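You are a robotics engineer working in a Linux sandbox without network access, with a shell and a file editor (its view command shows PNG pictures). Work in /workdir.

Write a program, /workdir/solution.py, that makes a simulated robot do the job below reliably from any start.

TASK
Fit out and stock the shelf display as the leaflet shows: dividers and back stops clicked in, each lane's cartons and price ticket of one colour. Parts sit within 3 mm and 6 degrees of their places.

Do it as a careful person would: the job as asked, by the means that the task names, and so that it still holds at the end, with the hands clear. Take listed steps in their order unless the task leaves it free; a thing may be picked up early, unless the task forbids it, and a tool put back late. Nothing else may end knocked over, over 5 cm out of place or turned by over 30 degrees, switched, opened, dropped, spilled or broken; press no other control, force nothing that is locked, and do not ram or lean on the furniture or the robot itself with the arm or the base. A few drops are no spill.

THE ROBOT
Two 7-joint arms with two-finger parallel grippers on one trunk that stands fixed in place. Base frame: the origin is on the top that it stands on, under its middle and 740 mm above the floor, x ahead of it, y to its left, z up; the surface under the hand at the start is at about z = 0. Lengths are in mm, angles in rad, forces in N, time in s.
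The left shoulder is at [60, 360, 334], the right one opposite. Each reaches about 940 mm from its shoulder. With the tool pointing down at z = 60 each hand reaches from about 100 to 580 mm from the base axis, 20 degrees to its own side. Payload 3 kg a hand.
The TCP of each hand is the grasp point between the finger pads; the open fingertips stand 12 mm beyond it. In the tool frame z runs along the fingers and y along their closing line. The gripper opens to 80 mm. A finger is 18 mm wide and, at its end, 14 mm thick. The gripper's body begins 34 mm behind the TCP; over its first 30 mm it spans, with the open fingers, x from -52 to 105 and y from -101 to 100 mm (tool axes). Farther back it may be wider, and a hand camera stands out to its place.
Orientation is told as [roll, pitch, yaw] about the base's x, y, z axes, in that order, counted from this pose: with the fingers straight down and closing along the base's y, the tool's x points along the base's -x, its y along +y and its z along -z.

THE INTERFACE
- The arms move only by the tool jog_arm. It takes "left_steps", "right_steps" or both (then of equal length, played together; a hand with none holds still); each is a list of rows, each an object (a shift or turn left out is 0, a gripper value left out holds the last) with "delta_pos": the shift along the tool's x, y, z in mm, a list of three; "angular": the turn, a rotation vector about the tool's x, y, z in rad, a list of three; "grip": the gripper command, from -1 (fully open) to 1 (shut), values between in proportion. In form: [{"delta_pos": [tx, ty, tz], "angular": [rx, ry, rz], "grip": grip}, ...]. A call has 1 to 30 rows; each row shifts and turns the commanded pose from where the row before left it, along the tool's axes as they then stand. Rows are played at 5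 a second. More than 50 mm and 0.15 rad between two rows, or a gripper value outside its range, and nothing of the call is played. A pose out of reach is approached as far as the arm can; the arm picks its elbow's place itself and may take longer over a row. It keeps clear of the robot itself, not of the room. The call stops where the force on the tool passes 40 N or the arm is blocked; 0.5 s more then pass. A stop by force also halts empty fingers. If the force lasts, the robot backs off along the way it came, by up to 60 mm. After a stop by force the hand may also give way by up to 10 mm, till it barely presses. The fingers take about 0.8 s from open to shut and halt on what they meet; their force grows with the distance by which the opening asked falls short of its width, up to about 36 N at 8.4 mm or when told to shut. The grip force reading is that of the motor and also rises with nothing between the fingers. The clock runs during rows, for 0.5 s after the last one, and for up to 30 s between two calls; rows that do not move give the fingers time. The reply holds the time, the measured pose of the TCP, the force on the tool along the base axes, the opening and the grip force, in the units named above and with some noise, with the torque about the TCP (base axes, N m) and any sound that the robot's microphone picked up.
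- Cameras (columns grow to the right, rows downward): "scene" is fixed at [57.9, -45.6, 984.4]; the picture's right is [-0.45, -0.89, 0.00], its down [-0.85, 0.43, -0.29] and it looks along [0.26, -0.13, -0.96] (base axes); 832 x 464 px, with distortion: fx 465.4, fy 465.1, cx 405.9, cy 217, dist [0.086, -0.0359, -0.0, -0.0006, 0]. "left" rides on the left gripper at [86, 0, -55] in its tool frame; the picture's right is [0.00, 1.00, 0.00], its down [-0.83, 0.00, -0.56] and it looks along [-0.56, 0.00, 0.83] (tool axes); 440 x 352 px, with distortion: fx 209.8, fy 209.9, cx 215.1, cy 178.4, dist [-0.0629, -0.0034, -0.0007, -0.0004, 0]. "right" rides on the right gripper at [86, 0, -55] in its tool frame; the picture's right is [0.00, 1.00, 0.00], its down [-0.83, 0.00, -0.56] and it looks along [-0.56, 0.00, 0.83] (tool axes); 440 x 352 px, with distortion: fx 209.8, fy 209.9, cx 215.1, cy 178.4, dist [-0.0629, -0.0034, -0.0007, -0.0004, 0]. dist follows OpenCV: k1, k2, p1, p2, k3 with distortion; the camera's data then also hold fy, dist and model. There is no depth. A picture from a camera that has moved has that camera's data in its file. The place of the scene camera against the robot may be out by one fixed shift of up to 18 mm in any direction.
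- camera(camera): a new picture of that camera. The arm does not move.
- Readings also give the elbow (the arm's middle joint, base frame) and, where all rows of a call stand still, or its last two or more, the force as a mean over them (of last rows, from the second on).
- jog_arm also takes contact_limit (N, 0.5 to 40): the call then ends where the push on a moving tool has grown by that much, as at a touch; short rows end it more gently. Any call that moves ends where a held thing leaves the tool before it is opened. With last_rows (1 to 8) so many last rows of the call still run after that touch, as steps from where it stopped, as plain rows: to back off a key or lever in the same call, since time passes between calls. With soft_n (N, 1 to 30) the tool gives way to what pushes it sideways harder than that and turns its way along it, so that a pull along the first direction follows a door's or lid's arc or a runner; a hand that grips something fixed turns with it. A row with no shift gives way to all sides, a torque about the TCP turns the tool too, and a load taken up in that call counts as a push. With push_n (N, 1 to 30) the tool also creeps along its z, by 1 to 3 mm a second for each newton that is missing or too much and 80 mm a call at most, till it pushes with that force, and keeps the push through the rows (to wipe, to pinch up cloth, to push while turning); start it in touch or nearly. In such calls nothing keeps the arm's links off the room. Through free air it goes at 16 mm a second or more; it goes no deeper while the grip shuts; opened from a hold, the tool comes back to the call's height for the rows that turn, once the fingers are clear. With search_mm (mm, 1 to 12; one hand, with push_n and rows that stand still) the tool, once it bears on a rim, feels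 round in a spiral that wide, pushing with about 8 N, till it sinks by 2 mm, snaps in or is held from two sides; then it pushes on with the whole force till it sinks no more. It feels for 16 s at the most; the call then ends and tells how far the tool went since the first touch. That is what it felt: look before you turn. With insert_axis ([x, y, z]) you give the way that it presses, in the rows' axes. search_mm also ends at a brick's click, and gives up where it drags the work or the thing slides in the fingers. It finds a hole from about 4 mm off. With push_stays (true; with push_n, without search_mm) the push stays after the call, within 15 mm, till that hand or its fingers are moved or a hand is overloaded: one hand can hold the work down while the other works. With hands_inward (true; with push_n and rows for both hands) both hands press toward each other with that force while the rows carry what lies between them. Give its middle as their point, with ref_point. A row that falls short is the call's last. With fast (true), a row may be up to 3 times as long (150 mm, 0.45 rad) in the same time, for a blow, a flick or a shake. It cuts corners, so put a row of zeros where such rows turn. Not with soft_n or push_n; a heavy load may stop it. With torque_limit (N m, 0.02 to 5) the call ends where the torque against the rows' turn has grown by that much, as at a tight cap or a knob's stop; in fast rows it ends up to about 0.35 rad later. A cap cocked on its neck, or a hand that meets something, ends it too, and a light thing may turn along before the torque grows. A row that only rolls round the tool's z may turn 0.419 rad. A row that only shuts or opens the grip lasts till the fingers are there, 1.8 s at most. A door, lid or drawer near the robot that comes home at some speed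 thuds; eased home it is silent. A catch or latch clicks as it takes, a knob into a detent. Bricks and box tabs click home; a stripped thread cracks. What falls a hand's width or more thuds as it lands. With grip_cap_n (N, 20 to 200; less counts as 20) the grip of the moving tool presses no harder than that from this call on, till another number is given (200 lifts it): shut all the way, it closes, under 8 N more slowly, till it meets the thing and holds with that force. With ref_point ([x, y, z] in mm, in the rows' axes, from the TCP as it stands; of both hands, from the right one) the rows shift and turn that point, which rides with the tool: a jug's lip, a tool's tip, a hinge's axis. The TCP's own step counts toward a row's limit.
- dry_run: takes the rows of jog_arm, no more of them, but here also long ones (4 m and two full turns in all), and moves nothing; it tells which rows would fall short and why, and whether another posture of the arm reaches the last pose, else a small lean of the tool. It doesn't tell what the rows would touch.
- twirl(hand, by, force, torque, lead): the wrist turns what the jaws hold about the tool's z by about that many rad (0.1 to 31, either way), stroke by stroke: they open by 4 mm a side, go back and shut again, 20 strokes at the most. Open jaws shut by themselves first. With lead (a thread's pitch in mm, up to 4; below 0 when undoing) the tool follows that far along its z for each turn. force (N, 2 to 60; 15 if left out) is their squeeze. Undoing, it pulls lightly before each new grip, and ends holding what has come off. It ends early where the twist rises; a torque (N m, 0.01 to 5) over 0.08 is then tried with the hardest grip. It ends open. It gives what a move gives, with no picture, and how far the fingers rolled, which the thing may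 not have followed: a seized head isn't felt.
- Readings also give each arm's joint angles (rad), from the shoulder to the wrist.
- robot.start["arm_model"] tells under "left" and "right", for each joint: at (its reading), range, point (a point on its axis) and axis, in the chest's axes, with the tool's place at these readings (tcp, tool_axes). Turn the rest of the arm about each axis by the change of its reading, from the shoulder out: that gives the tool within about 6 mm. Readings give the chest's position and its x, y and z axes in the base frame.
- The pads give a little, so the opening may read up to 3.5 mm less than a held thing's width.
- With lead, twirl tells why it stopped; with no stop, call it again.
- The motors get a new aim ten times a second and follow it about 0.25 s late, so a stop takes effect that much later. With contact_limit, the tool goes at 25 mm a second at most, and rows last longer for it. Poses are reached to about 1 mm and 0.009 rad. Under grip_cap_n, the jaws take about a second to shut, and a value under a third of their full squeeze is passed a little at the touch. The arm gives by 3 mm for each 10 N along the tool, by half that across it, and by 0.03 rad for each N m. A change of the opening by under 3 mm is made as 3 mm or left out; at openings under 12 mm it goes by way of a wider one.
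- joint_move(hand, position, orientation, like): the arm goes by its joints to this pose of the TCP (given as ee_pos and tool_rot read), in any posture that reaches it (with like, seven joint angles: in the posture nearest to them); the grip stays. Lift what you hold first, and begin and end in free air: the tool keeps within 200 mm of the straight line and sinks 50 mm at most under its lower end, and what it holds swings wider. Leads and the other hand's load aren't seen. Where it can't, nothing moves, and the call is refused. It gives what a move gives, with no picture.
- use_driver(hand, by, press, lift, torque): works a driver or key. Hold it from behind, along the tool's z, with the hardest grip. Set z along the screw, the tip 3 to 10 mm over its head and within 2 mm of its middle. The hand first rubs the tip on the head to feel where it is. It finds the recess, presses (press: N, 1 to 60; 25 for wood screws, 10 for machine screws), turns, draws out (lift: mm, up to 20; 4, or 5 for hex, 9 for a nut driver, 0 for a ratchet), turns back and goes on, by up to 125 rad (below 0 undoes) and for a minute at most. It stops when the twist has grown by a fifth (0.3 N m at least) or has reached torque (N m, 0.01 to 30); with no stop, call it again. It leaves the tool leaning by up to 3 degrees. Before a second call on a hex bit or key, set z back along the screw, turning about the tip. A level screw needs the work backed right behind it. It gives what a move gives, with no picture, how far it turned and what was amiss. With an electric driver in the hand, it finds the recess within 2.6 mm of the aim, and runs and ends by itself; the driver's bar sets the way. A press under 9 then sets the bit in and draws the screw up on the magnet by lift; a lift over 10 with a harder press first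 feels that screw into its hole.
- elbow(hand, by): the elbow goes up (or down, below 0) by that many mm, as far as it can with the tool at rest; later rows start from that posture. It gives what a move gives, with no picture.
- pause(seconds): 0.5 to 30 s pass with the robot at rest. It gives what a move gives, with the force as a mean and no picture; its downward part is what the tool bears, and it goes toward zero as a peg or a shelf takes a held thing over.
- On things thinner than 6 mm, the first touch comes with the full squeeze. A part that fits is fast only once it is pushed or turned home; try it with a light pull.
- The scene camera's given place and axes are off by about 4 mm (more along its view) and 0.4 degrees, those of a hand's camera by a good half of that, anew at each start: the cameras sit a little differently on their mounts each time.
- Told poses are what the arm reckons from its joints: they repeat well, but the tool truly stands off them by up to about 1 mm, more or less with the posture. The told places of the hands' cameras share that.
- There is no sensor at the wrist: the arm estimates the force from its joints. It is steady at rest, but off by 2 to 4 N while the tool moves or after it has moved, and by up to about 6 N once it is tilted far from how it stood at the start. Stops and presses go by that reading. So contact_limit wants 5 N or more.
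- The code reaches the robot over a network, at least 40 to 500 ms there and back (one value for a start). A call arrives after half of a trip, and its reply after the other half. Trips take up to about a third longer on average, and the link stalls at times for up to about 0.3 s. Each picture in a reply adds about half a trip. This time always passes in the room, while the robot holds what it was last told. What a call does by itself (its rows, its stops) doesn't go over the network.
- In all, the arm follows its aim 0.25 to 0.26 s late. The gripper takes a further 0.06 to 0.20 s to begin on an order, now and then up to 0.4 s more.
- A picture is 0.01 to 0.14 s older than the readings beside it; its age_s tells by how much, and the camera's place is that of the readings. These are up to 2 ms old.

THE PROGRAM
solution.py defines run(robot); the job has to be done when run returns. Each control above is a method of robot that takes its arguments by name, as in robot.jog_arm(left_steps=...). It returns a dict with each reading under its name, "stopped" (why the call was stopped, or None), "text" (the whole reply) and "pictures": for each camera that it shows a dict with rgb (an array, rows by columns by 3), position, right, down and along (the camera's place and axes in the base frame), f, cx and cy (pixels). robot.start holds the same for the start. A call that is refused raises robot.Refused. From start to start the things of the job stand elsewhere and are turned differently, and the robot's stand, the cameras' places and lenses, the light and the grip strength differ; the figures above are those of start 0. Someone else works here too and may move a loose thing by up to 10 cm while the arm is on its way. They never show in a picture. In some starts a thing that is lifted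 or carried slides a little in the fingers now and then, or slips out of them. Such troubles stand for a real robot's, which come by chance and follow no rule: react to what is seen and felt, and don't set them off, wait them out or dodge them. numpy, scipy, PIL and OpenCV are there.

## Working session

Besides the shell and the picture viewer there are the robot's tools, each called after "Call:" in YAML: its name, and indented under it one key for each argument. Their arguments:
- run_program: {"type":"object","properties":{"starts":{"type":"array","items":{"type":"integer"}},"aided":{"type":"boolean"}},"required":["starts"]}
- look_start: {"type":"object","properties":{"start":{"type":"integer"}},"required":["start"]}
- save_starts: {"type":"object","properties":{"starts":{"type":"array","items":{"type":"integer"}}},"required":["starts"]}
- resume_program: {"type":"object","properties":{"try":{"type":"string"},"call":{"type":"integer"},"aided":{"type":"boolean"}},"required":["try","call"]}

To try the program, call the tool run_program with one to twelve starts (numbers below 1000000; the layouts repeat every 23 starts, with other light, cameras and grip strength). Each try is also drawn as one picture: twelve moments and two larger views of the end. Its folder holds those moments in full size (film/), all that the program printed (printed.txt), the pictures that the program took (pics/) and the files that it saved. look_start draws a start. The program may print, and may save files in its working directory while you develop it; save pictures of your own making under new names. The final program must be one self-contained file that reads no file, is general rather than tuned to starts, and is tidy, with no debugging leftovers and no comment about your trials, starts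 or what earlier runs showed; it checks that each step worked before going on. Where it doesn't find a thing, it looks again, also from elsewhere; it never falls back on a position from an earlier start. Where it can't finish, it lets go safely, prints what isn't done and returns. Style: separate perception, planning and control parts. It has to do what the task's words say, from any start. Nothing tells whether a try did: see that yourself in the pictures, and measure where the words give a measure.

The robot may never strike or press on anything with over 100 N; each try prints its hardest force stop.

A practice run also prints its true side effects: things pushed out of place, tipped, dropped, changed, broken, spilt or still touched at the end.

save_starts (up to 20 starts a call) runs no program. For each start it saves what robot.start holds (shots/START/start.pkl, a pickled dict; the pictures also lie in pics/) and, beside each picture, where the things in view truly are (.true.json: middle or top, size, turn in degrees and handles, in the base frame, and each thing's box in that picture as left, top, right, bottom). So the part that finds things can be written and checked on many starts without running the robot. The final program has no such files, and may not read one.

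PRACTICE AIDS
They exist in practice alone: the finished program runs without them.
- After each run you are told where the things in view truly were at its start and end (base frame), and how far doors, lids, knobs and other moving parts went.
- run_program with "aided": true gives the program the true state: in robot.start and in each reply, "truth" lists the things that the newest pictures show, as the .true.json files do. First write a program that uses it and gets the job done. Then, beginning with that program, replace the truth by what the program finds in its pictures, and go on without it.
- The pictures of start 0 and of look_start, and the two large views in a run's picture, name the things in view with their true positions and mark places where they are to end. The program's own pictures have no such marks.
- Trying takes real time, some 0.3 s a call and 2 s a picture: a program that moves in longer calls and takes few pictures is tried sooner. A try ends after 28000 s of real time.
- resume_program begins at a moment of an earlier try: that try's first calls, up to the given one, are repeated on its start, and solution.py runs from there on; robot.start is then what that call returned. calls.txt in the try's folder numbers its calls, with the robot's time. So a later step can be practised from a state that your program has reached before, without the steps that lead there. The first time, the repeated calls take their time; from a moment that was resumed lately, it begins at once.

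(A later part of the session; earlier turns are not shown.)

View /tmp/v.png

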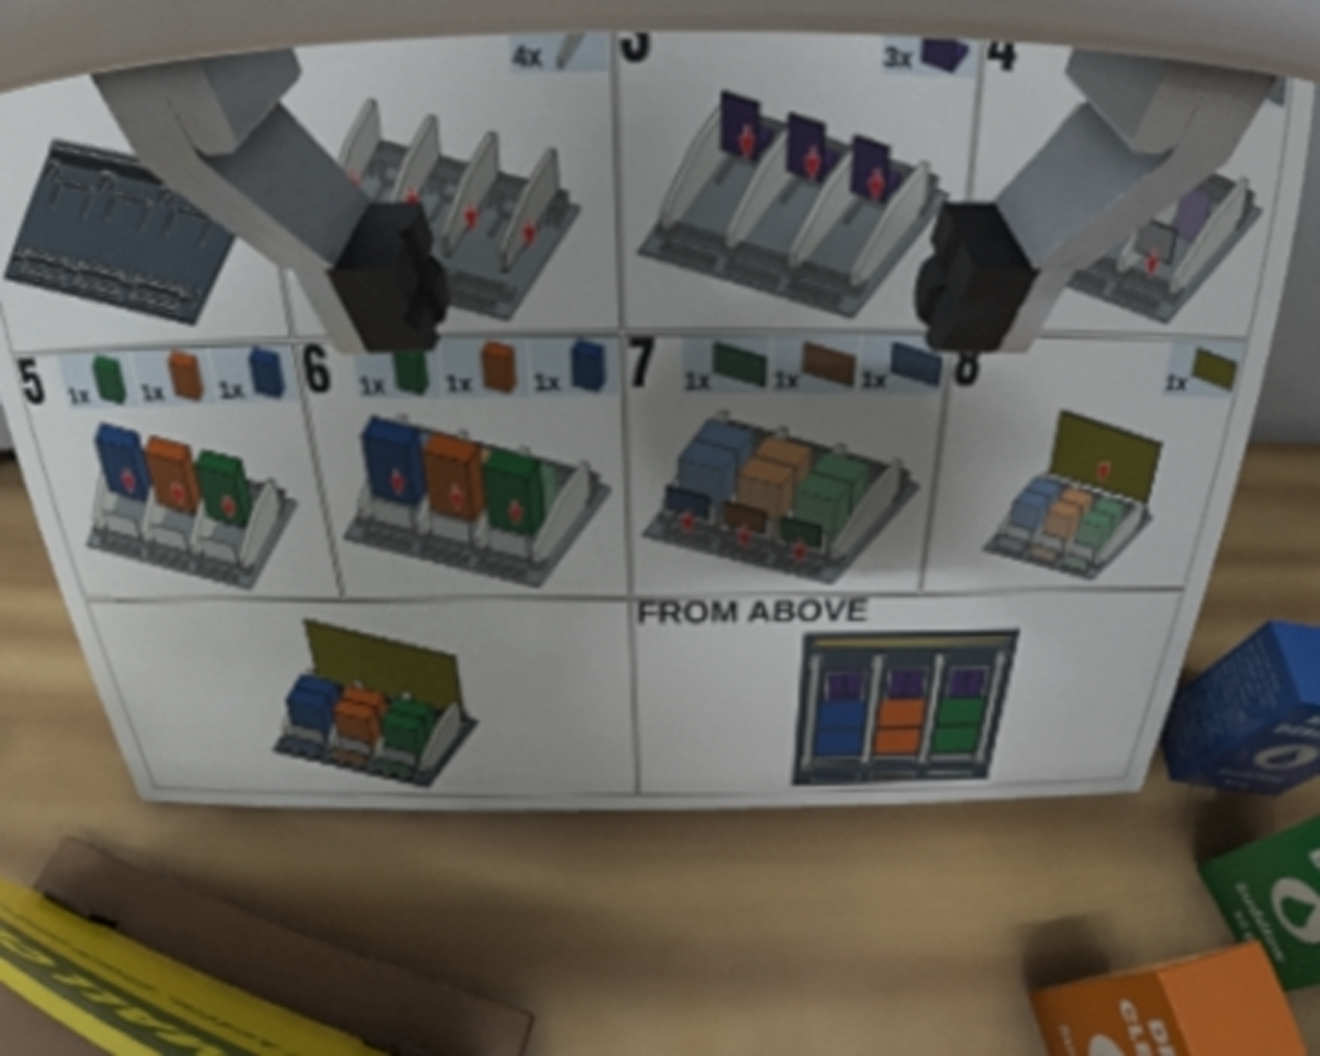

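```bash
cd /workdir && cat > /tmp/a.py <<'E'
exec(open('/workdir/dev/load.py').read())
ims=[]
for s in range(23):
    st=start(s)
    for h in HANDS:
        v=View(st['pictures'][h]); T=toolof(st,h); M=inverse(T)@v.told
        if h=='left': print(s,M[:3,3],np.degrees(rotvec_of(M[:3,:3])),st[h+'_finger_gap'],v.focal,v.centre,v.lens[:2])
        if s<6:
            c=v.rgb[::-1,::-1][20:130,60:380]
            ims.append(cv2.resize((np.clip(c/255*1.3,0,1)**.7*255).astype(np.uint8),None,fx=3,fy=3,interpolation=cv2.INTER_CUBIC))
save(ims[:8],2)
E
python3 /tmp/a.py
```

```text
0 [ 85.2   -0.31 -53.1 ] [-26.67 -26.88  86.98] 80.1 [209.8 209.9] [215.1 178.4] [-0.06 -0.  ]
1 [ 85.11  -0.43 -52.93] [-26.88 -26.79  87.03] 80.0 [209.8 209.9] [215.1 178.4] [-0.06 -0.  ]
2 [ 85.2  -0.1 -53. ] [-26.83 -26.75  87.08] 79.9 [209.8 209.9] [215.1 178.4] [-0.06 -0.  ]
3 [ 85.1   -0.13 -53.1 ] [-26.71 -26.81  87.11] 80.0 [209.8 209.9] [215.1 178.4] [-0.06 -0.  ]
4 [ 85.   -0.5 -53.1] [-26.89 -26.79  87.06] 80.0 [209.8 209.9] [215.1 178.4] [-0.06 -0.  ]
5 [ 85.1   -0.13 -52.8 ] [-26.79 -26.73  87.02] 80.0 [209.8 209.9] [215.1 178.4] [-0.06 -0.  ]
6 [ 85.29  -0.41 -52.87] [-26.8  -26.82  87.01] 80.1 [209.8 209.9] [215.1 178.4] [-0.06 -0.  ]
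7 [ 85.2  -0.4 -53.1] [-26.88 -26.69  86.99] 79.9 [209.8 209.9] [215.1 178.4] [-0.06 -0.  ]
8 [ 85.1   -0.33 -53.1 ] [-26.87 -26.82  87.16] 80.0 [209.8 209.9] [215.1 178.4] [-0.06 -0.  ]
9 [ 85.3  -0.3 -53.1] [-26.76 -26.83  87.04] 80.0 [209.8 209.9] [215.1 178.4] [-0.06 -0.  ]
10 [ 85.2  -0.3 -53.1] [-26.82 -26.7   87.07] 80.1 [209.8 209.9] [215.1 178.4] [-0.06 -0.  ]
11 [ 85.2  -0.3 -53.1] [-26.8  -26.89  87.11] 80.0 [209.8 209.9] [215.1 178.4] [-0.06 -0.  ]
12 [ 85.2  -0.2 -53.1] [-26.8  -26.79  87.17] 80.0 [209.8 209.9] [215.1 178.4] [-0.06 -0.  ]
13 [ 85.1  -0.2 -53. ] [-26.77 -26.84  87.13] 80.0 [209.8 209.9] [215.1 178.4] [-0.06 -0.  ]
14 [ 85.1  -0.6 -53.2] [-26.8  -26.84  87.04] 80.0 [209.8 209.9] [215.1 178.4] [-0.06 -0.  ]
15 [ 85.4   -0.73 -53.1 ] [-26.72 -26.84  87.02] 80.0 [209.8 209.9] [215.1 178.4] [-0.06 -0.  ]
16 [ 85.1  -0.5 -53.2] [-26.69 -26.77  87.13] 79.9 [209.8 209.9] [215.1 178.4] [-0.06 -0.  ]
17 [ 85.2   -0.33 -53.  ] [-26.84 -26.77  87.17] 80.0 [209.8 209.9] [215.1 178.4] [-0.06 -0.  ]
18 [ 85.3  -0.3 -53.3] [-26.75 -26.73  87.06] 80.0 [209.8 209.9] [215.1 178.4] [-0.06 -0.  ]
19 [ 85.4  -0.4 -53. ] [-26.61 -26.86  87.1 ] 79.9 [209.8 209.9] [215.1 178.4] [-0.06 -0.  ]
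20 [ 85.4   -0.43 -53.3 ] [-26.81 -26.74  87.1 ] 80.1 [209.8 209.9] [215.1 178.4] [-0.06 -0.  ]
21 [ 85.4   -0.53 -53.3 ] [-26.8  -26.85  87.27] 80.1 [209.8 209.9] [215.1 178.4] [-0.06 -0.  ]
22 [ 85.2  -0.5 -52.7] [-26.92 -26.79  87.14] 79.9 [209.8 209.9] [215.1 178.4] [-0.06 -0.  ]
```

View /tmp/v.png

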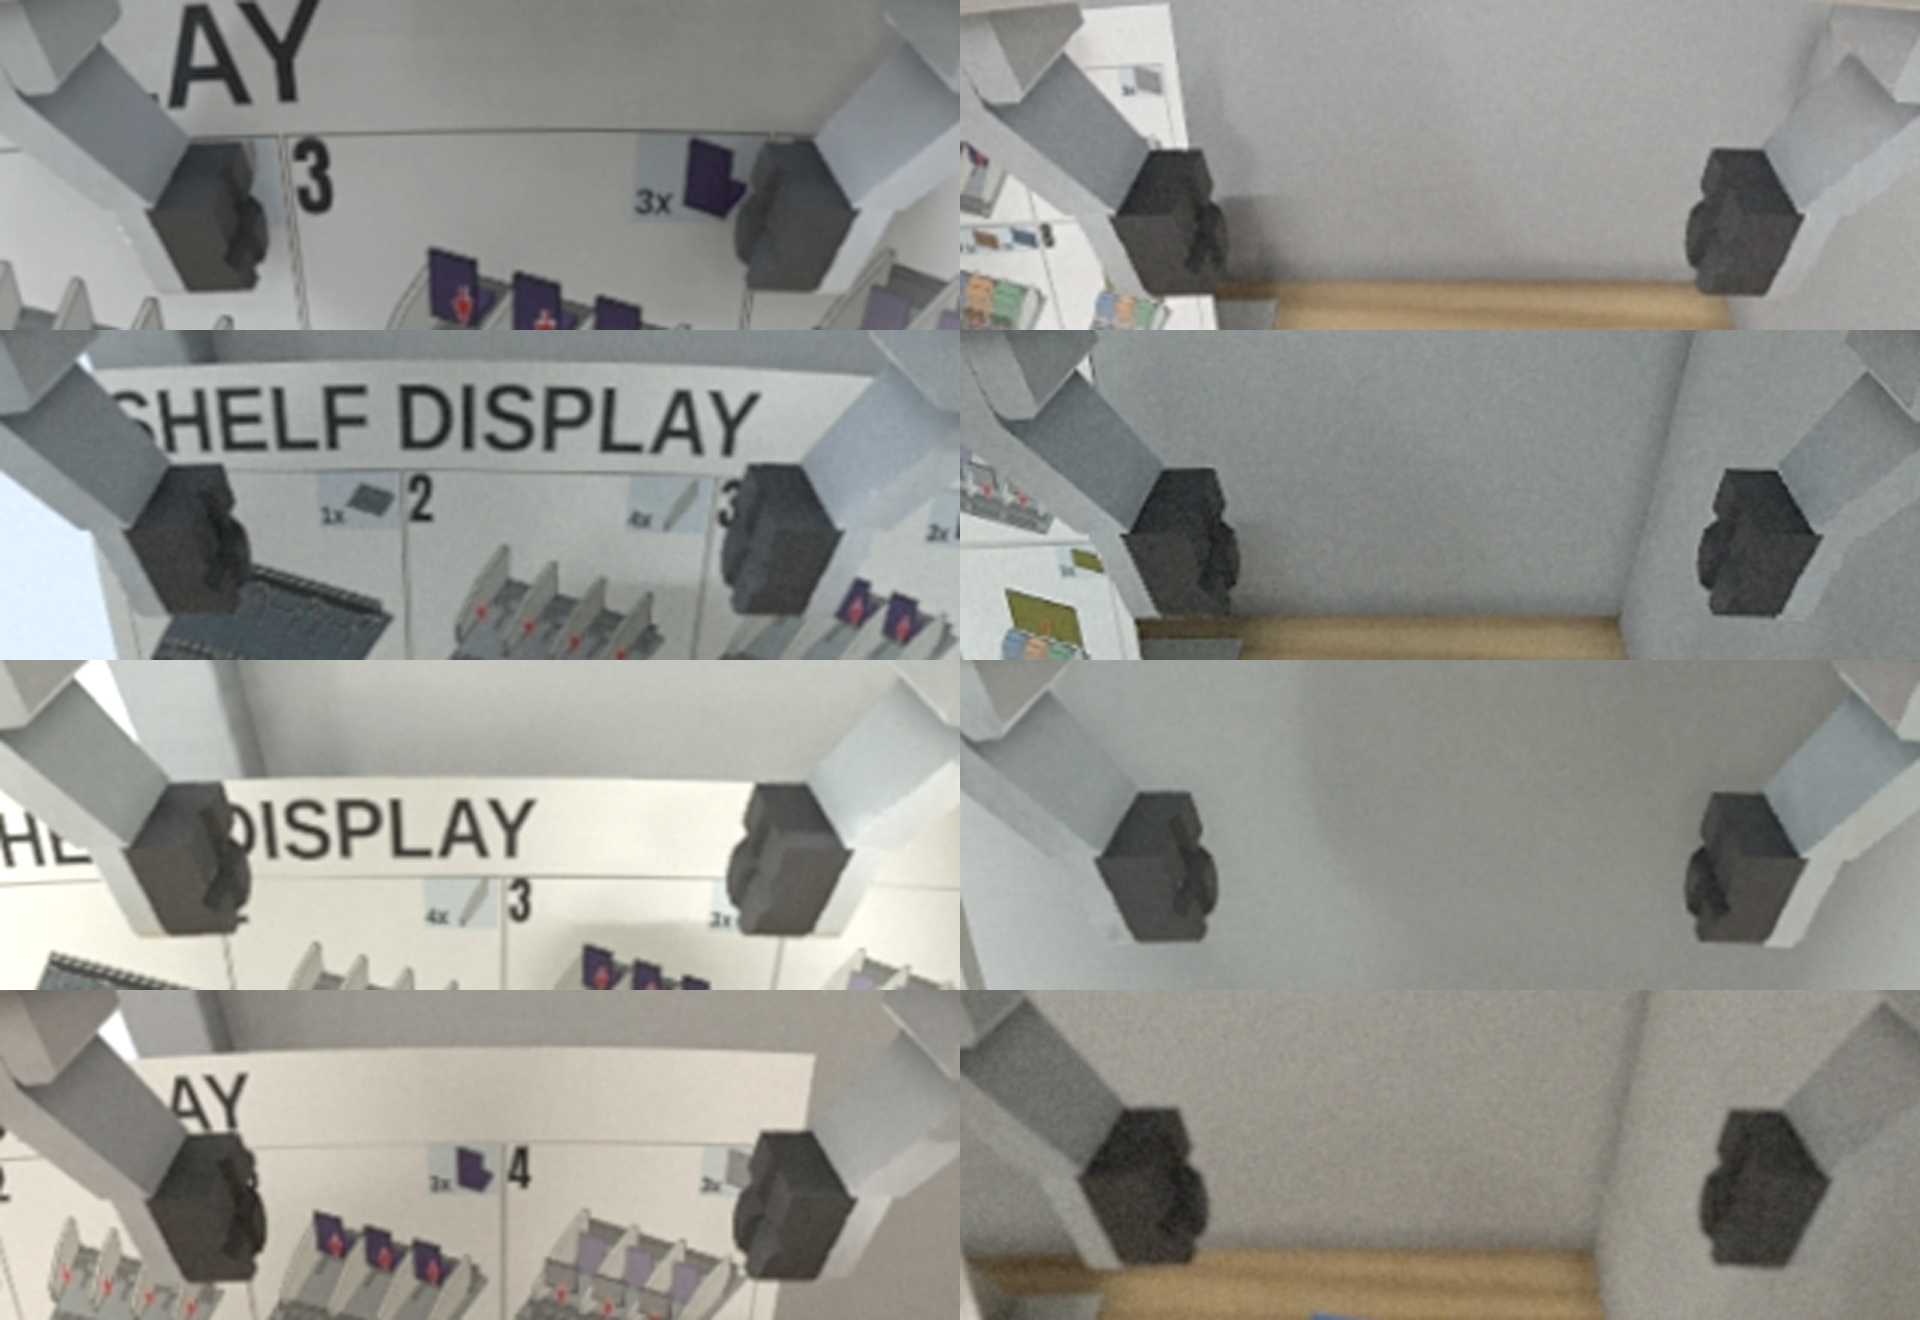

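```bash
cd /workdir && cat > dev/fing.py <<'E'
exec(open('/workdir/dev/load.py').read())
F=dict(hx=8.8,ze=12.0,zt=-5.5,b=10.5,c=8.5,zf=-5.5,bf=10.5)
def fmodel(f,gap):
    f=type('f',(),f); L=[]
    for s in (-1,1):
        P=lambda x,y,z:(x,s*(gap/2+y),z)
        L+=[Edges.line(P(-f.hx,2,f.zf),P(-f.hx,f.bf,f.zf),-Z,-X,'dark',step=(f.bf-2)/6),
            Edges.line(P(f.hx,1.5,f.ze),P(f.hx,f.c,f.ze),X,Z,'dark',step=(f.c-1.5)/6),
            Edges.line(P(-f.hx,f.bf,f.zf),P(f.hx,f.b,f.zt),-Z,s*Y,'dark',step=f.hx/4),
            Edges.line(P(f.hx,f.b,f.zt),P(f.hx,f.c,f.ze),X,s*Y,'dark',step=(f.ze-f.zt)/8)]
    return Edges.joined(L)
V=[]
for s in range(23):
    st=start(s)
    for h in HANDS:
        v=View(st['pictures'][h],h,toolof(st,h),st[h+'_finger_gap']); v.k=len(V); V.append(v)
nS=len(V)
for r,h,k in ((8,'left',32),(9,'right',13),(6,'left',44)):
    for S in shots(r):
        if S['cam']==h and S['tag'] in('fingers','base'):
            v=View(S,h,toolof(S['read'],h),S['read'][h+'_finger_gap']); v.k=k; V.append(v)
M0=np.mean([inverse(v.tool)@v.told for v in V[:nS]],0); u,_,w=np.linalg.svd(M0[:3,:3]); M0[:3,:3]=u@w; print(M0)
acc=np.zeros((nS,6))
def cam(k): return M0@pose(acc[k,:3],rot_of(acc[k,3:]))
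# coarse
for v in V[:nS]:
    v.camera=cam(v.k); tr=Traces(v,fmodel(F,v.opening),reach=16); c=-tr.sensitivity(v.eye)[:,:3]@v.camera[:3,:3]
    g=np.stack(np.meshgrid(*[np.arange(-6,6.1,.5)]*3),-1).reshape(-1,3); idx=np.clip(np.round((g@c.T+16)/.5).astype(int),0,64)
    sc=tr.strength[np.arange(len(tr)),idx].mean(1); acc[v.k,:3]=g[sc.argmax()]
keys=['zt','b','c','zf','bf']+sys.argv[1:]
for it,spread in enumerate((3,2,2,1.5,1.5,1,1,1,1,1)):
    n=len(keys)+6*nS; H=np.zeros((n,n)); b=np.zeros(n); res=[]
    for v in V:
        v.camera=cam(v.k); E=fmodel(F,v.opening); tr=v.tr=Traces(v,E); off,st=tr.nearest(spread); w=robust_weights(off,st,spread)/.3**2/3
        s=tr.sensitivity(v.eye); J=np.zeros((len(tr),n)); R=v.camera[:3,:3]
        for a,k in enumerate(keys): J[:,a]=(s[:,:3]*((fmodel({**F,k:F[k]+.001},v.opening).point-E.point)/.001)[tr.index]).sum(1)
        o=len(keys)+6*v.k; J[:,o:o+6]=-np.hstack([s[:,:3]@R,s[:,3:]@R]); H+=J.T@(J*w[:,None]); b+=J.T@(w*off); res.append(np.stack([off,st],1))
    P=np.concatenate([np.zeros(len(keys)),np.tile(1/np.array([2,2,2.5,.004,.004,.004])**2,nS)]); H+=np.diag(P); b-=P*np.concatenate([np.zeros(len(keys)),acc.ravel()])
    d=np.linalg.solve(H+1e-6*np.eye(n),b)
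    for a,k in enumerate(keys): F[k]+=d[a]
    acc+=d[len(keys):].reshape(-1,6); r=np.vstack(res); good=(r[:,1]>.4)&(np.abs(r[:,0])<1.5); print(it,good.mean().round(2),r[good,0].std().round(3))
print(F); A=acc*[1,1,1,57.3,57.3,57.3]; print('mean',A.mean(0),'std',A.std(0)); print(A[[32,13,44]]); print(np.round(A[:,:3].T,1))
save([draw(V[i],[V[i].tr],3,(60,380,222,332),1.3) for i in (0,1,2,7,nS+4,nS+5,nS+6,nS+7,nS+13,nS+14)],2)
E
python3 dev/fing.py
```

```text
[[ -0.    -0.83  -0.56  85.03]
 [  1.    -0.    -0.    -0.29]
 [  0.    -0.56   0.83 -53.83]
 [  0.     0.     0.     1.  ]]
0 0.6 0.899
1 0.7 0.517
2 0.94 0.432
3 0.95 0.254
4 0.95 0.23
5 0.95 0.227
6 0.95 0.222
7 0.95 0.226
8 0.95 0.221
9 0.95 0.222
{'hx': 8.8, 'ze': 12.0, 'zt': np.float64(-2.0068091844068907), 'b': np.float64(9.44303141238939), 'c': np.float64(9.268655138461536), 'zf': np.float64(-2.898697111713787), 'bf': np.float64(8.361409778197917)}
mean [ 0.86 -1.01  2.21  0.04  0.01 -0.04] std [1.75 1.13 2.45 0.05 0.07 0.1 ]
[[ 1.25 -3.05  2.63  0.21 -0.06  0.03]
 [ 1.87 -1.35  4.12  0.07  0.13  0.27]
 [-1.93 -3.27 -1.68  0.07  0.08  0.06]]
[[ 1.4  0.9 -1.2  2.9 -0.4  0.   1.2  0.3  0.6  3.1 -1.4  1.5  1.6  1.9  0.1  1.   0.5  4.3  1.2  1.4  4.3  2.7  1.6  1.2  1.3 -2.5  2.3  4.2 -1.  -0.6  0.   2.6  1.2
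   1.3 -0.3 -3.   2.2 -0.7  1.2  1.9 -0.3  2.5 -1.8 -2.5 -1.9  2.6]
 [-0.   0.1 -0.9 -1.3 -1.8 -1.4 -0.2 -1.  -0.5 -2.1  0.1 -2.8 -1.5 -1.3 -1.3 -0.  -1.9 -2.1 -1.6  0.6 -0.6 -1.4 -1.3 -0.6 -1.   0.8 -2.3 -2.8 -1.  -0.6 -0.8 -1.7 -3.1
  -0.  -0.8  2.7 -0.6 -0.2 -1.3 -2.6 -1.8 -0.1  0.1  0.5 -3.3 -1.9]
 [ 0.8 -1.3  1.8 -0.8  3.3  1.2  0.9  6.2  1.4  5.1 -0.9  1.6  0.8  4.1  3.   0.8  5.9  0.8  4.   2.4  2.3  2.5  0.4 -0.5  4.4  3.7  6.6  1.   2.1  2.3  3.8  9.3  2.6
   0.  -0.2  4.9  0.8 -1.8  2.8  1.2 -2.   5.8  3.4  1.4 -1.7  5.4]]
```

View /tmp/v.png

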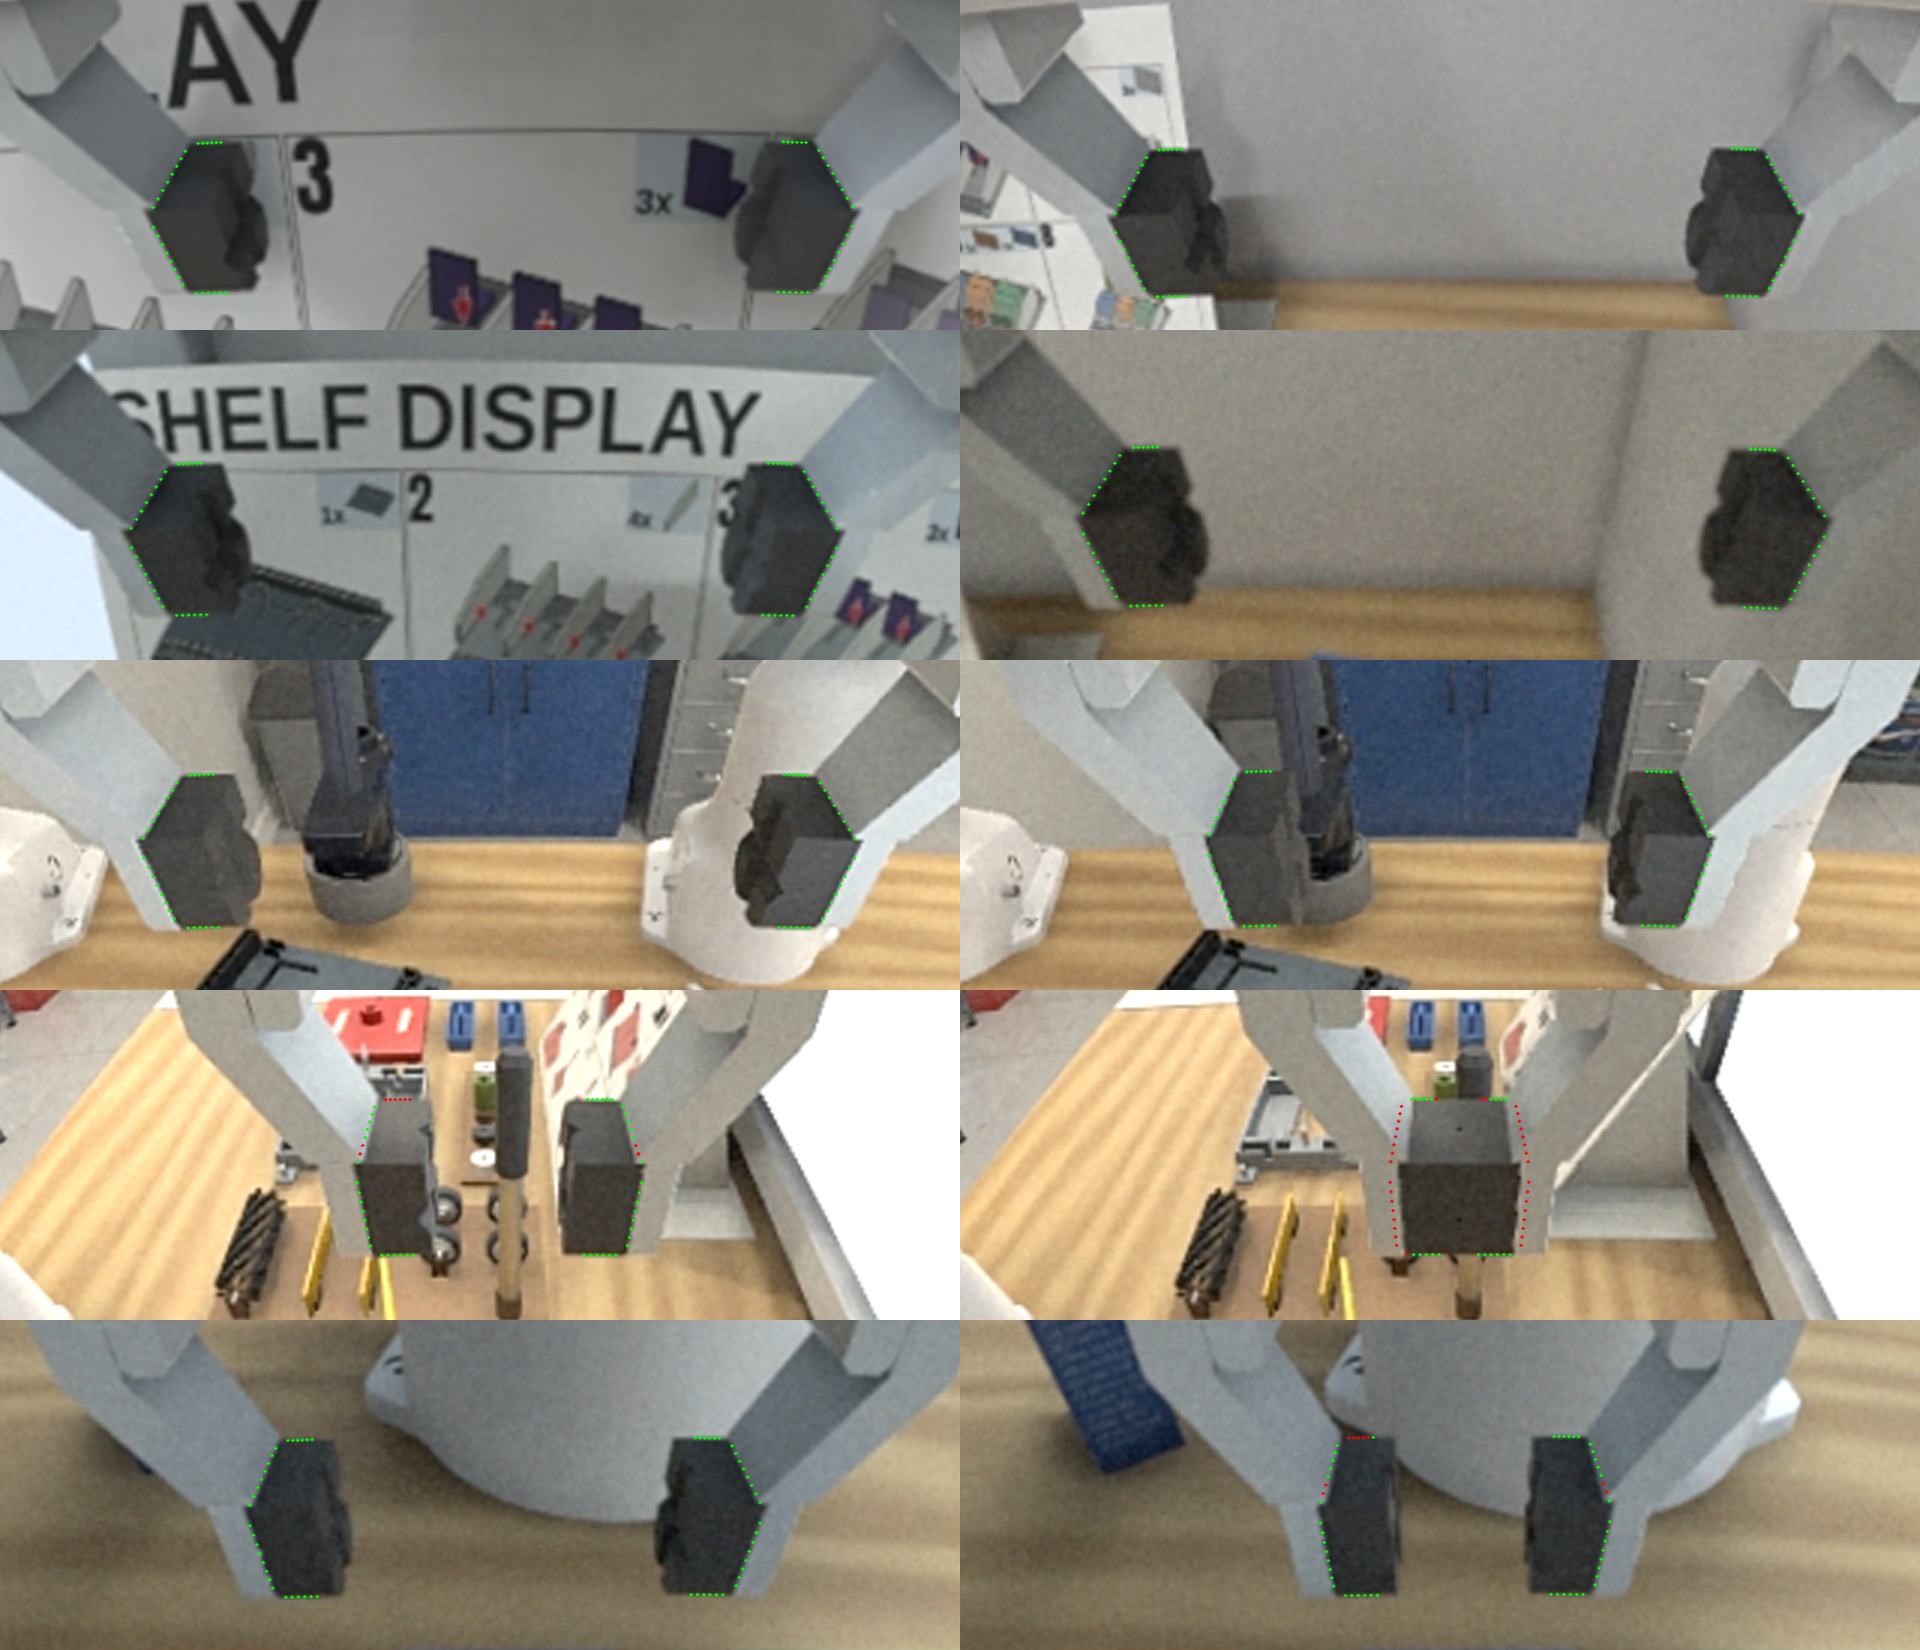

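```bash
cd /workdir && cat > /tmp/a.py <<'E'
exec(open('/workdir/dev/load.py').read())
save([cv2.resize(start(s)['pictures']['scene']['rgb'],None,fx=.58,fy=.58,interpolation=cv2.INTER_AREA) for s in range(23)],4)
for s in range(23):
    st=start(s); print(s,st['left_ee_pos'],st['right_ee_pos'],np.round(st['right_joint angles'],2),st['pictures']['scene']['position'], sphere_places('right',st['right_joint angles'])[:,1].__sub__(SPHERES[:,3]).min().round())
E
python3 /tmp/a.py
```

```text
0 [611.0, -107.0, 249.5] [344.8, -436.7, 342.9] [-0.21 -0.85 -0.05  2.77 -0.04  1.22 -0.23] [ 57.9 -45.6 984.4] -547.0
1 [550.0, -101.9, 289.6] [412.8, -560.5, 296.6] [-0.53 -0.39  0.01  2.58  0.01  0.96 -0.52] [ 103.  -159.8 1024.4] -671.0
2 [552.5, -89.5, 316.3] [694.5, -359.5, 240.5] [ 0.01  0.35 -0.01  1.84  0.01  0.95 -0.  ] [-137.3  319.7  770.6] -492.0
3 [484.6, -24.8, 305.6] [319.0, -459.4, 341.9] [-0.11 -0.94 -0.22  2.8  -0.19  1.27 -0.19] [  23.4  -49.2 1033. ] -570.0
4 [610.1, -52.6, 254.8] [69.5, -780.0, 251.4] [-1.56 -0.27  0.01  2.59  0.    0.82 -1.55] [  76.  -590.2 1048.5] -890.0
5 [609.8, -32.0, 253.1] [386.2, -490.4, 320.4] [-0.38 -0.61 -0.    2.68 -0.    1.07 -0.38] [  43.7  -48.8 1097.3] -601.0
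6 [528.4, -25.2, 313.9] [464.0, -486.6, 320.9] [-0.32 -0.36  0.01  2.49  0.01  1.02 -0.31] [  58.9   50.7 1048.9] -597.0
7 [552.0, -93.1, 323.4] [352.6, -427.0, 272.7] [ 0.1  -0.78 -0.35  2.89 -0.29  1.02  0.  ] [-199.1  250.6  825.3] -537.0
8 [517.2, -3.8, 300.0] [356.6, -433.4, 331.8] [-0.23 -0.8  -0.01  2.77 -0.01  1.17 -0.24] [ 104.5  -13.4 1002.4] -544.0
9 [553.9, -81.8, 262.1] [69.6, -779.4, 249.7] [-1.53 -0.27 -0.02  2.6  -0.01  0.82 -1.55] [-103.4  -45.3  876.6] -889.0
10 [555.1, -72.4, 299.1] [66.7, -667.6, 329.2] [-1.54 -0.78 -0.01  2.77 -0.01  1.16 -1.54] [  73.2 -246.8 1053.2] -778.0
11 [614.9, -23.9, 340.2] [453.1, -507.9, 276.2] [-0.38 -0.31  0.02  2.56  0.01  0.89 -0.37] [  93.7  129.2 1057.7] -618.0
12 [626.6, 29.9, 323.7] [693.8, -360.7, 240.2] [-0.02  0.35  0.02  1.84 -0.    0.96  0.  ] [ 101.9  -49.7 1042.9] -492.0
13 [553.0, -85.7, 308.4] [419.8, -451.1, 348.4] [-0.25 -0.56  0.    2.58 -0.    1.13 -0.25] [ 102.  -150.3 1061.9] -561.0
14 [609.2, 51.2, 259.9] [379.1, -445.3, 252.2] [-0.32 -0.58  0.06  2.85  0.04  0.87 -0.3 ] [  54.7  104.  1041.8] -555.0
15 [517.5, -33.8, 303.2] [69.2, -779.0, 253.0] [-1.56 -0.27  0.01  2.59  0.    0.82 -1.55] [  92.7 -315.5 1092.6] -889.0
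16 [613.3, -9.9, 306.0] [447.7, -449.1, 321.9] [-0.23 -0.45  0.    2.56  0.    1.03 -0.23] [ 102.1  -56.3 1045.2] -559.0
17 [553.5, -84.7, 325.2] [69.0, -780.1, 272.7] [-1.52 -0.31 -0.03  2.57 -0.01  0.88 -1.54] [-100.5  -55.   884.5] -890.0
18 [590.6, -31.8, 300.3] [440.9, -506.6, 332.7] [-0.37 -0.42  0.    2.51  0.    1.06 -0.37] [  46.4  -11.2 1019.8] -617.0
19 [585.5, -77.2, 317.0] [456.7, -510.7, 347.3] [-0.36 -0.39 -0.    2.44 -0.    1.09 -0.36] [  97.2  -98.9 1049.5] -621.0
20 [640.9, -90.4, 251.6] [68.7, -779.6, 284.8] [-1.55 -0.33  0.    2.55  0.    0.92 -1.55] [-101.5  -48.4  879.5] -889.0
21 [482.0, -55.7, 238.4] [419.1, -476.7, 290.0] [-0.34 -0.48  0.03  2.66  0.02  0.95 -0.33] [169.1 643.1 623.4] -587.0
22 [539.1, -57.5, 345.5] [694.4, -360.0, 240.8] [-0.02  0.35  0.02  1.84 -0.01  0.96  0.  ] [-89.4   8.9 875.4] -492.0
```

View /tmp/v.png

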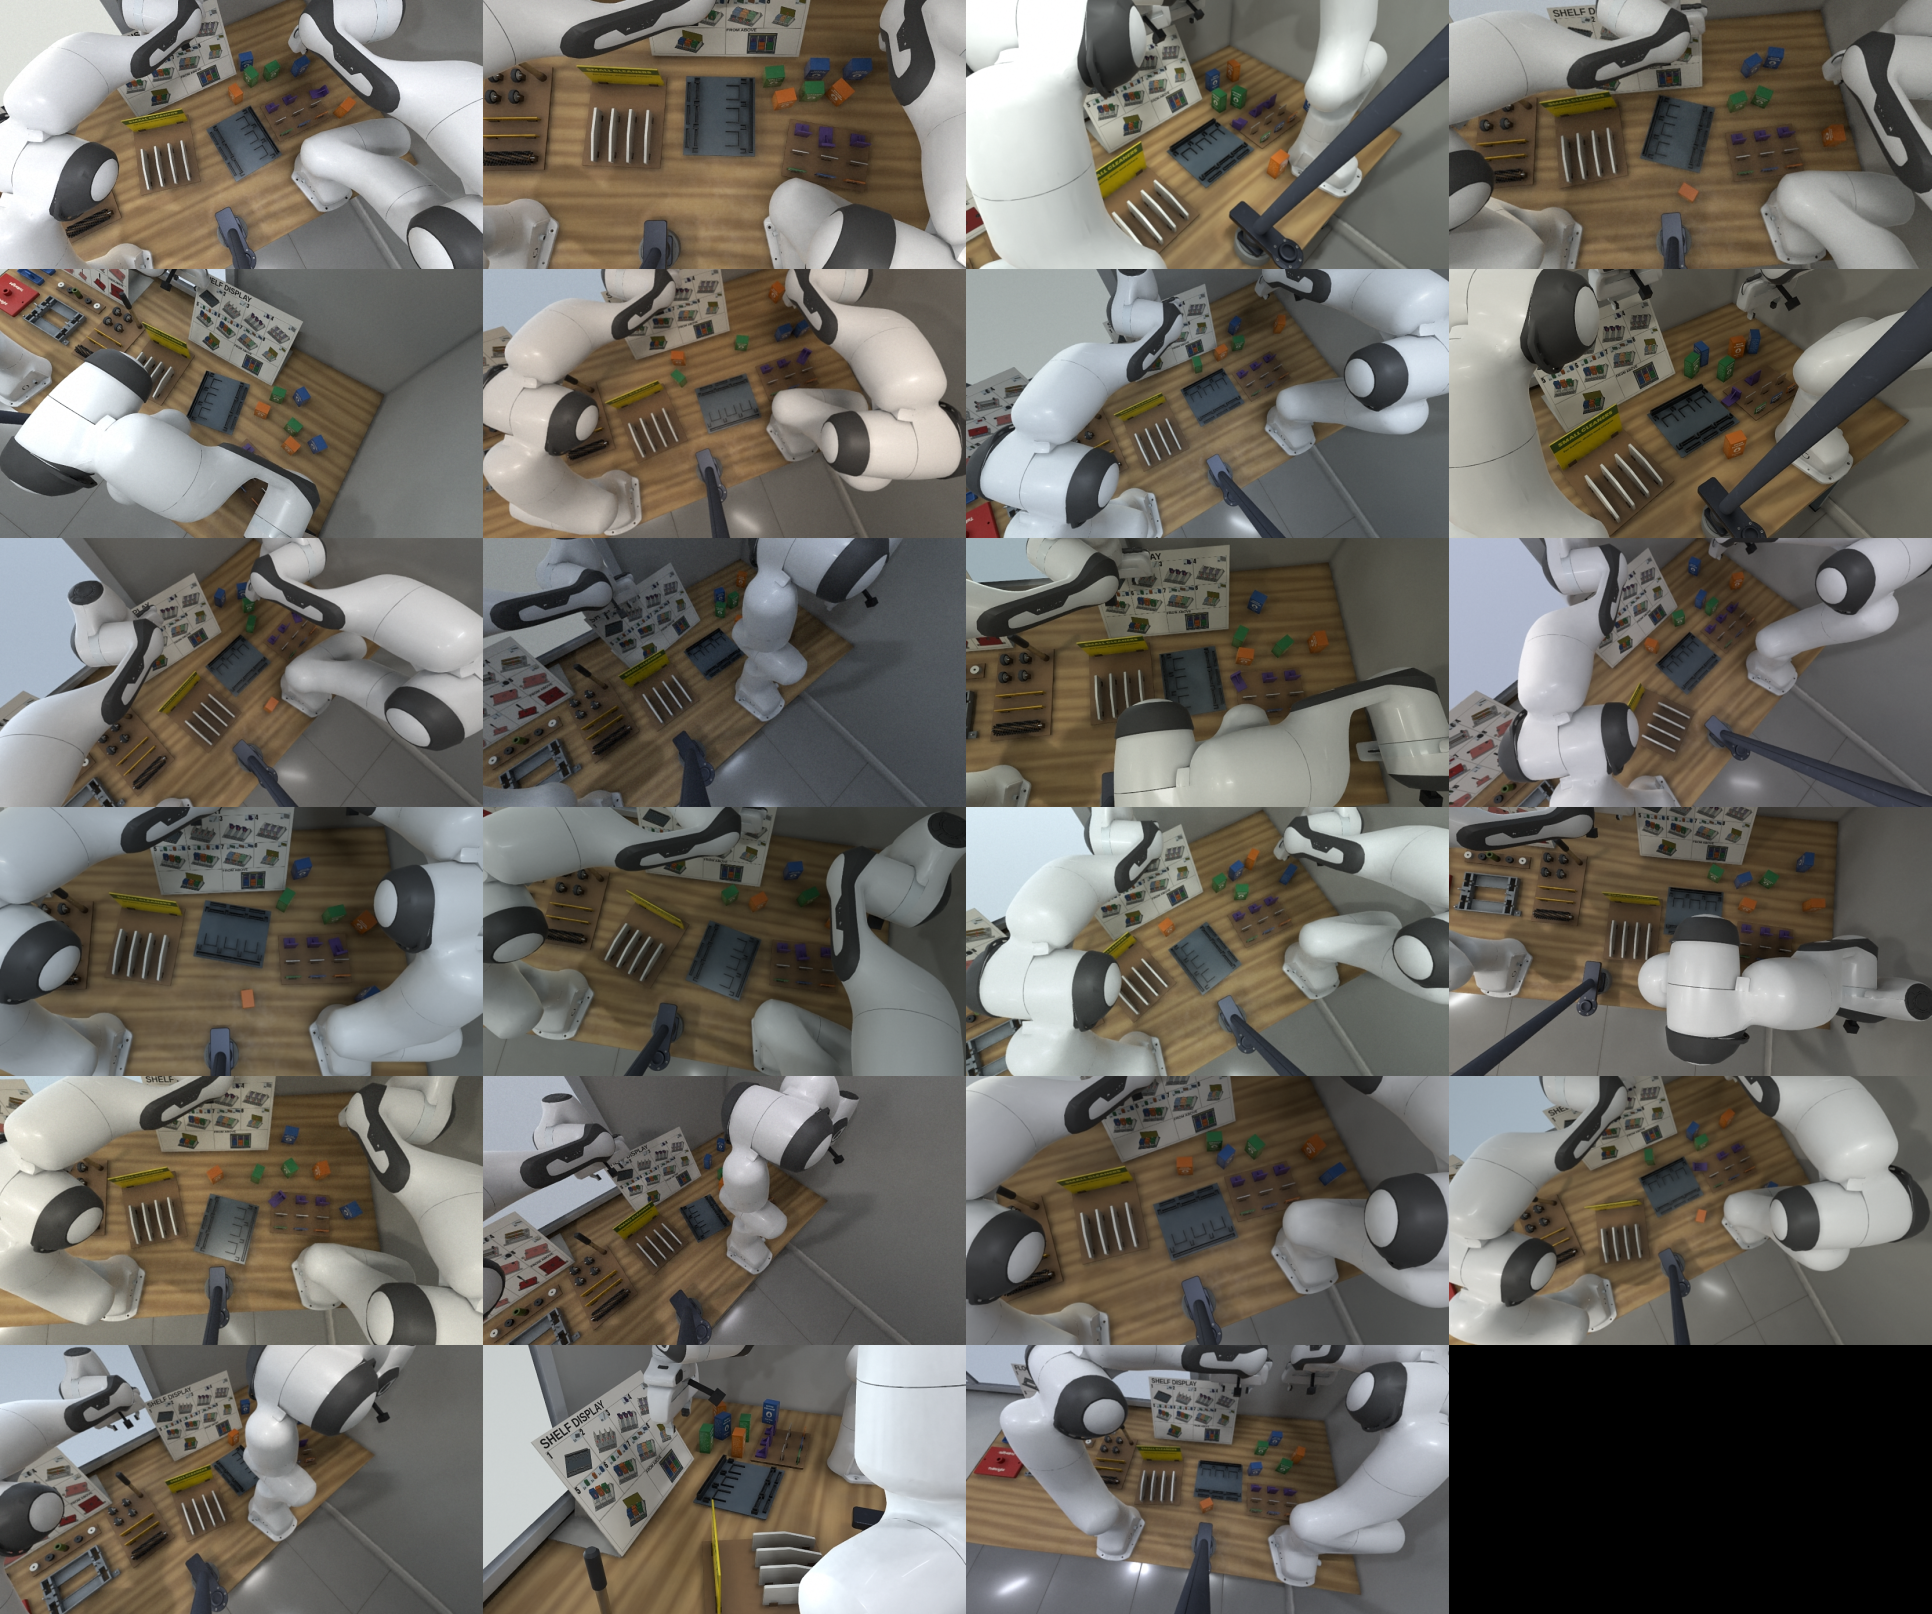

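```bash
cd /workdir && cat > /tmp/a.py <<'E'
exec(open('/workdir/dev/load.py').read())
def chroma(rgb):
    l=np.log(rgb.astype(np.float32)+6); return np.stack([l[...,0]-l[...,1],l[...,2]-l[...,1]],-1)
def woodof(c):
    m=(c[...,0]>.05)&(c[...,0]<.55)&(c[...,1]<-.25)&(c[...,1]>-.95); return np.median(c[m],0),m.mean()
ims=[]
def hist(c):
    H,_,_=np.histogram2d(c[...,1].ravel(),c[...,0].ravel(),bins=240,range=[(-2,2),(-2,2)]); H=np.log1p(H[::-1]); im=cv2.applyColorMap((np.clip(H/6,0,1)*255).astype(np.uint8),cv2.COLORMAP_INFERNO)[:,:,::-1].copy()
    im=cv2.resize(im,None,fx=2,fy=2,interpolation=cv2.INTER_NEAREST)
    for k in range(0,480,60): im[k,::3]=120; im[::3,k]=120
    im[240,:]=160; im[:,240]=160
    return im
for s in range(23):
    st=start(s); print(s,[ (c,woodof(chroma(View(st['pictures'][c]).smooth))[0]) for c in ('scene','left','right')])
    if s in (0,1,5,6,9,12,13,16): ims.append(hist(chroma(View(st['pictures']['scene']).smooth)))
for r,idx in ((9,(0,1,12,14)),(8,(0,1,4,5)),(5,(2,3,4,5)),(6,(0,1,2,3))):
    S=shots(r); c=np.concatenate([chroma(View(S[i]).smooth) for i in idx]); ims.append(hist(c)); print(r,[woodof(chroma(View(s).smooth))[0] for s in S[:8]])
save(ims,4)
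E
python3 /tmp/a.py | sed 's/array//g;s/, dtype=float32//g'
```

```text
0 [('scene', ([ 0.19, -0.3 ])), ('left', ([ 0.16, -0.29])), ('right', ([ 0.19, -0.32]))]
1 [('scene', ([ 0.21, -0.33])), ('left', ([ 0.13, -0.28])), ('right', ([ 0.14, -0.32]))]
2 [('scene', ([ 0.18, -0.36])), ('left', ([ 0.17, -0.35])), ('right', ([ 0.16, -0.34]))]
3 [('scene', ([ 0.2 , -0.34])), ('left', ([ 0.22, -0.38])), ('right', ([ 0.21, -0.38]))]
4 [('scene', ([ 0.17, -0.3 ])), ('left', ([ 0.15, -0.3 ])), ('right', ([ 0.17, -0.3 ]))]
5 [('scene', ([ 0.24, -0.36])), ('left', ([ 0.17, -0.31])), ('right', ([ 0.24, -0.35]))]
6 [('scene', ([ 0.15, -0.29])), ('left', ([ 0.17, -0.3 ])), ('right', ([ 0.12, -0.28]))]
7 [('scene', ([ 0.21, -0.4 ])), ('left', ([ 0.2 , -0.35])), ('right', ([ 0.22, -0.41]))]
8 [('scene', ([ 0.2 , -0.31])), ('left', ([ 0.21, -0.34])), ('right', ([ 0.21, -0.37]))]
9 [('scene', ([ 0.15, -0.28])), ('left', ([ 0.21, -0.29])), ('right', ([ 0.12, -0.26]))]
10 [('scene', ([ 0.19, -0.39])), ('left', ([ 0.18, -0.35])), ('right', ([ 0.24, -0.39]))]
11 [('scene', ([ 0.2 , -0.29])), ('left', ([ 0.17, -0.28])), ('right', ([ 0.2 , -0.31]))]
12 [('scene', ([ 0.15, -0.29])), ('left', ([ 0.14, -0.28])), ('right', ([ 0.12, -0.29]))]
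13 [('scene', ([ 0.16, -0.34])), ('left', ([ 0.17, -0.35])), ('right', ([ 0.17, -0.37]))]
14 [('scene', ([ 0.16, -0.34])), ('left', ([ 0.17, -0.37])), ('right', ([ 0.21, -0.39]))]
15 [('scene', ([ 0.2 , -0.32])), ('left', ([ 0.2 , -0.33])), ('right', ([ 0.22, -0.37]))]
16 [('scene', ([ 0.21, -0.37])), ('left', ([ 0.22, -0.37])), ('right', ([ 0.2, -0.4]))]
17 [('scene', ([ 0.21, -0.31])), ('left', ([ 0.18, -0.3 ])), ('right', ([ 0.2 , -0.32]))]
18 [('scene', ([ 0.19, -0.31])), ('left', ([ 0.16, -0.3 ])), ('right', ([ 0.21, -0.33]))]
19 [('scene', ([ 0.19, -0.34])), ('left', ([ 0.19, -0.33])), ('right', ([ 0.17, -0.37]))]
20 [('scene', ([ 0.19, -0.3 ])), ('left', ([ 0.2 , -0.31])), ('right', ([ 0.17, -0.32]))]
21 [('scene', ([ 0.19, -0.33])), ('left', ([ 0.19, -0.34])), ('right', ([ 0.17, -0.34]))]
22 [('scene', ([ 0.18, -0.27])), ('left', ([ 0.19, -0.31])), ('right', ([ 0.21, -0.35]))]
9 [([ 0.12, -0.27]), ([ 0.11, -0.28]), ([ 0.11, -0.27]), ([ 0.12, -0.27]), ([ 0.12, -0.27]), ([ 0.12, -0.28]), ([ 0.12, -0.28]), ([ 0.12, -0.28])]
8 [([ 0.24, -0.4 ]), ([ 0.24, -0.41]), ([ 0.23, -0.4 ]), ([ 0.24, -0.41]), ([ 0.24, -0.42]), ([ 0.24, -0.42]), ([ 0.25, -0.42]), ([ 0.18, -0.34])]
5 [([ 0.17, -0.29]), ([ 0.19, -0.3 ]), ([ 0.19, -0.3 ]), ([ 0.19, -0.31]), ([ 0.19, -0.31]), ([ 0.19, -0.32]), ([ 0.16, -0.29]), ([ 0.17, -0.29])]
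6 [([ 0.2, -0.3]), ([ 0.2 , -0.31]), ([ 0.2 , -0.32]), ([ 0.2, -0.3]), ([ 0.19, -0.3 ]), ([ 0.2 , -0.32]), ([ 0.19, -0.3 ]), ([ 0.19, -0.3 ])]
```

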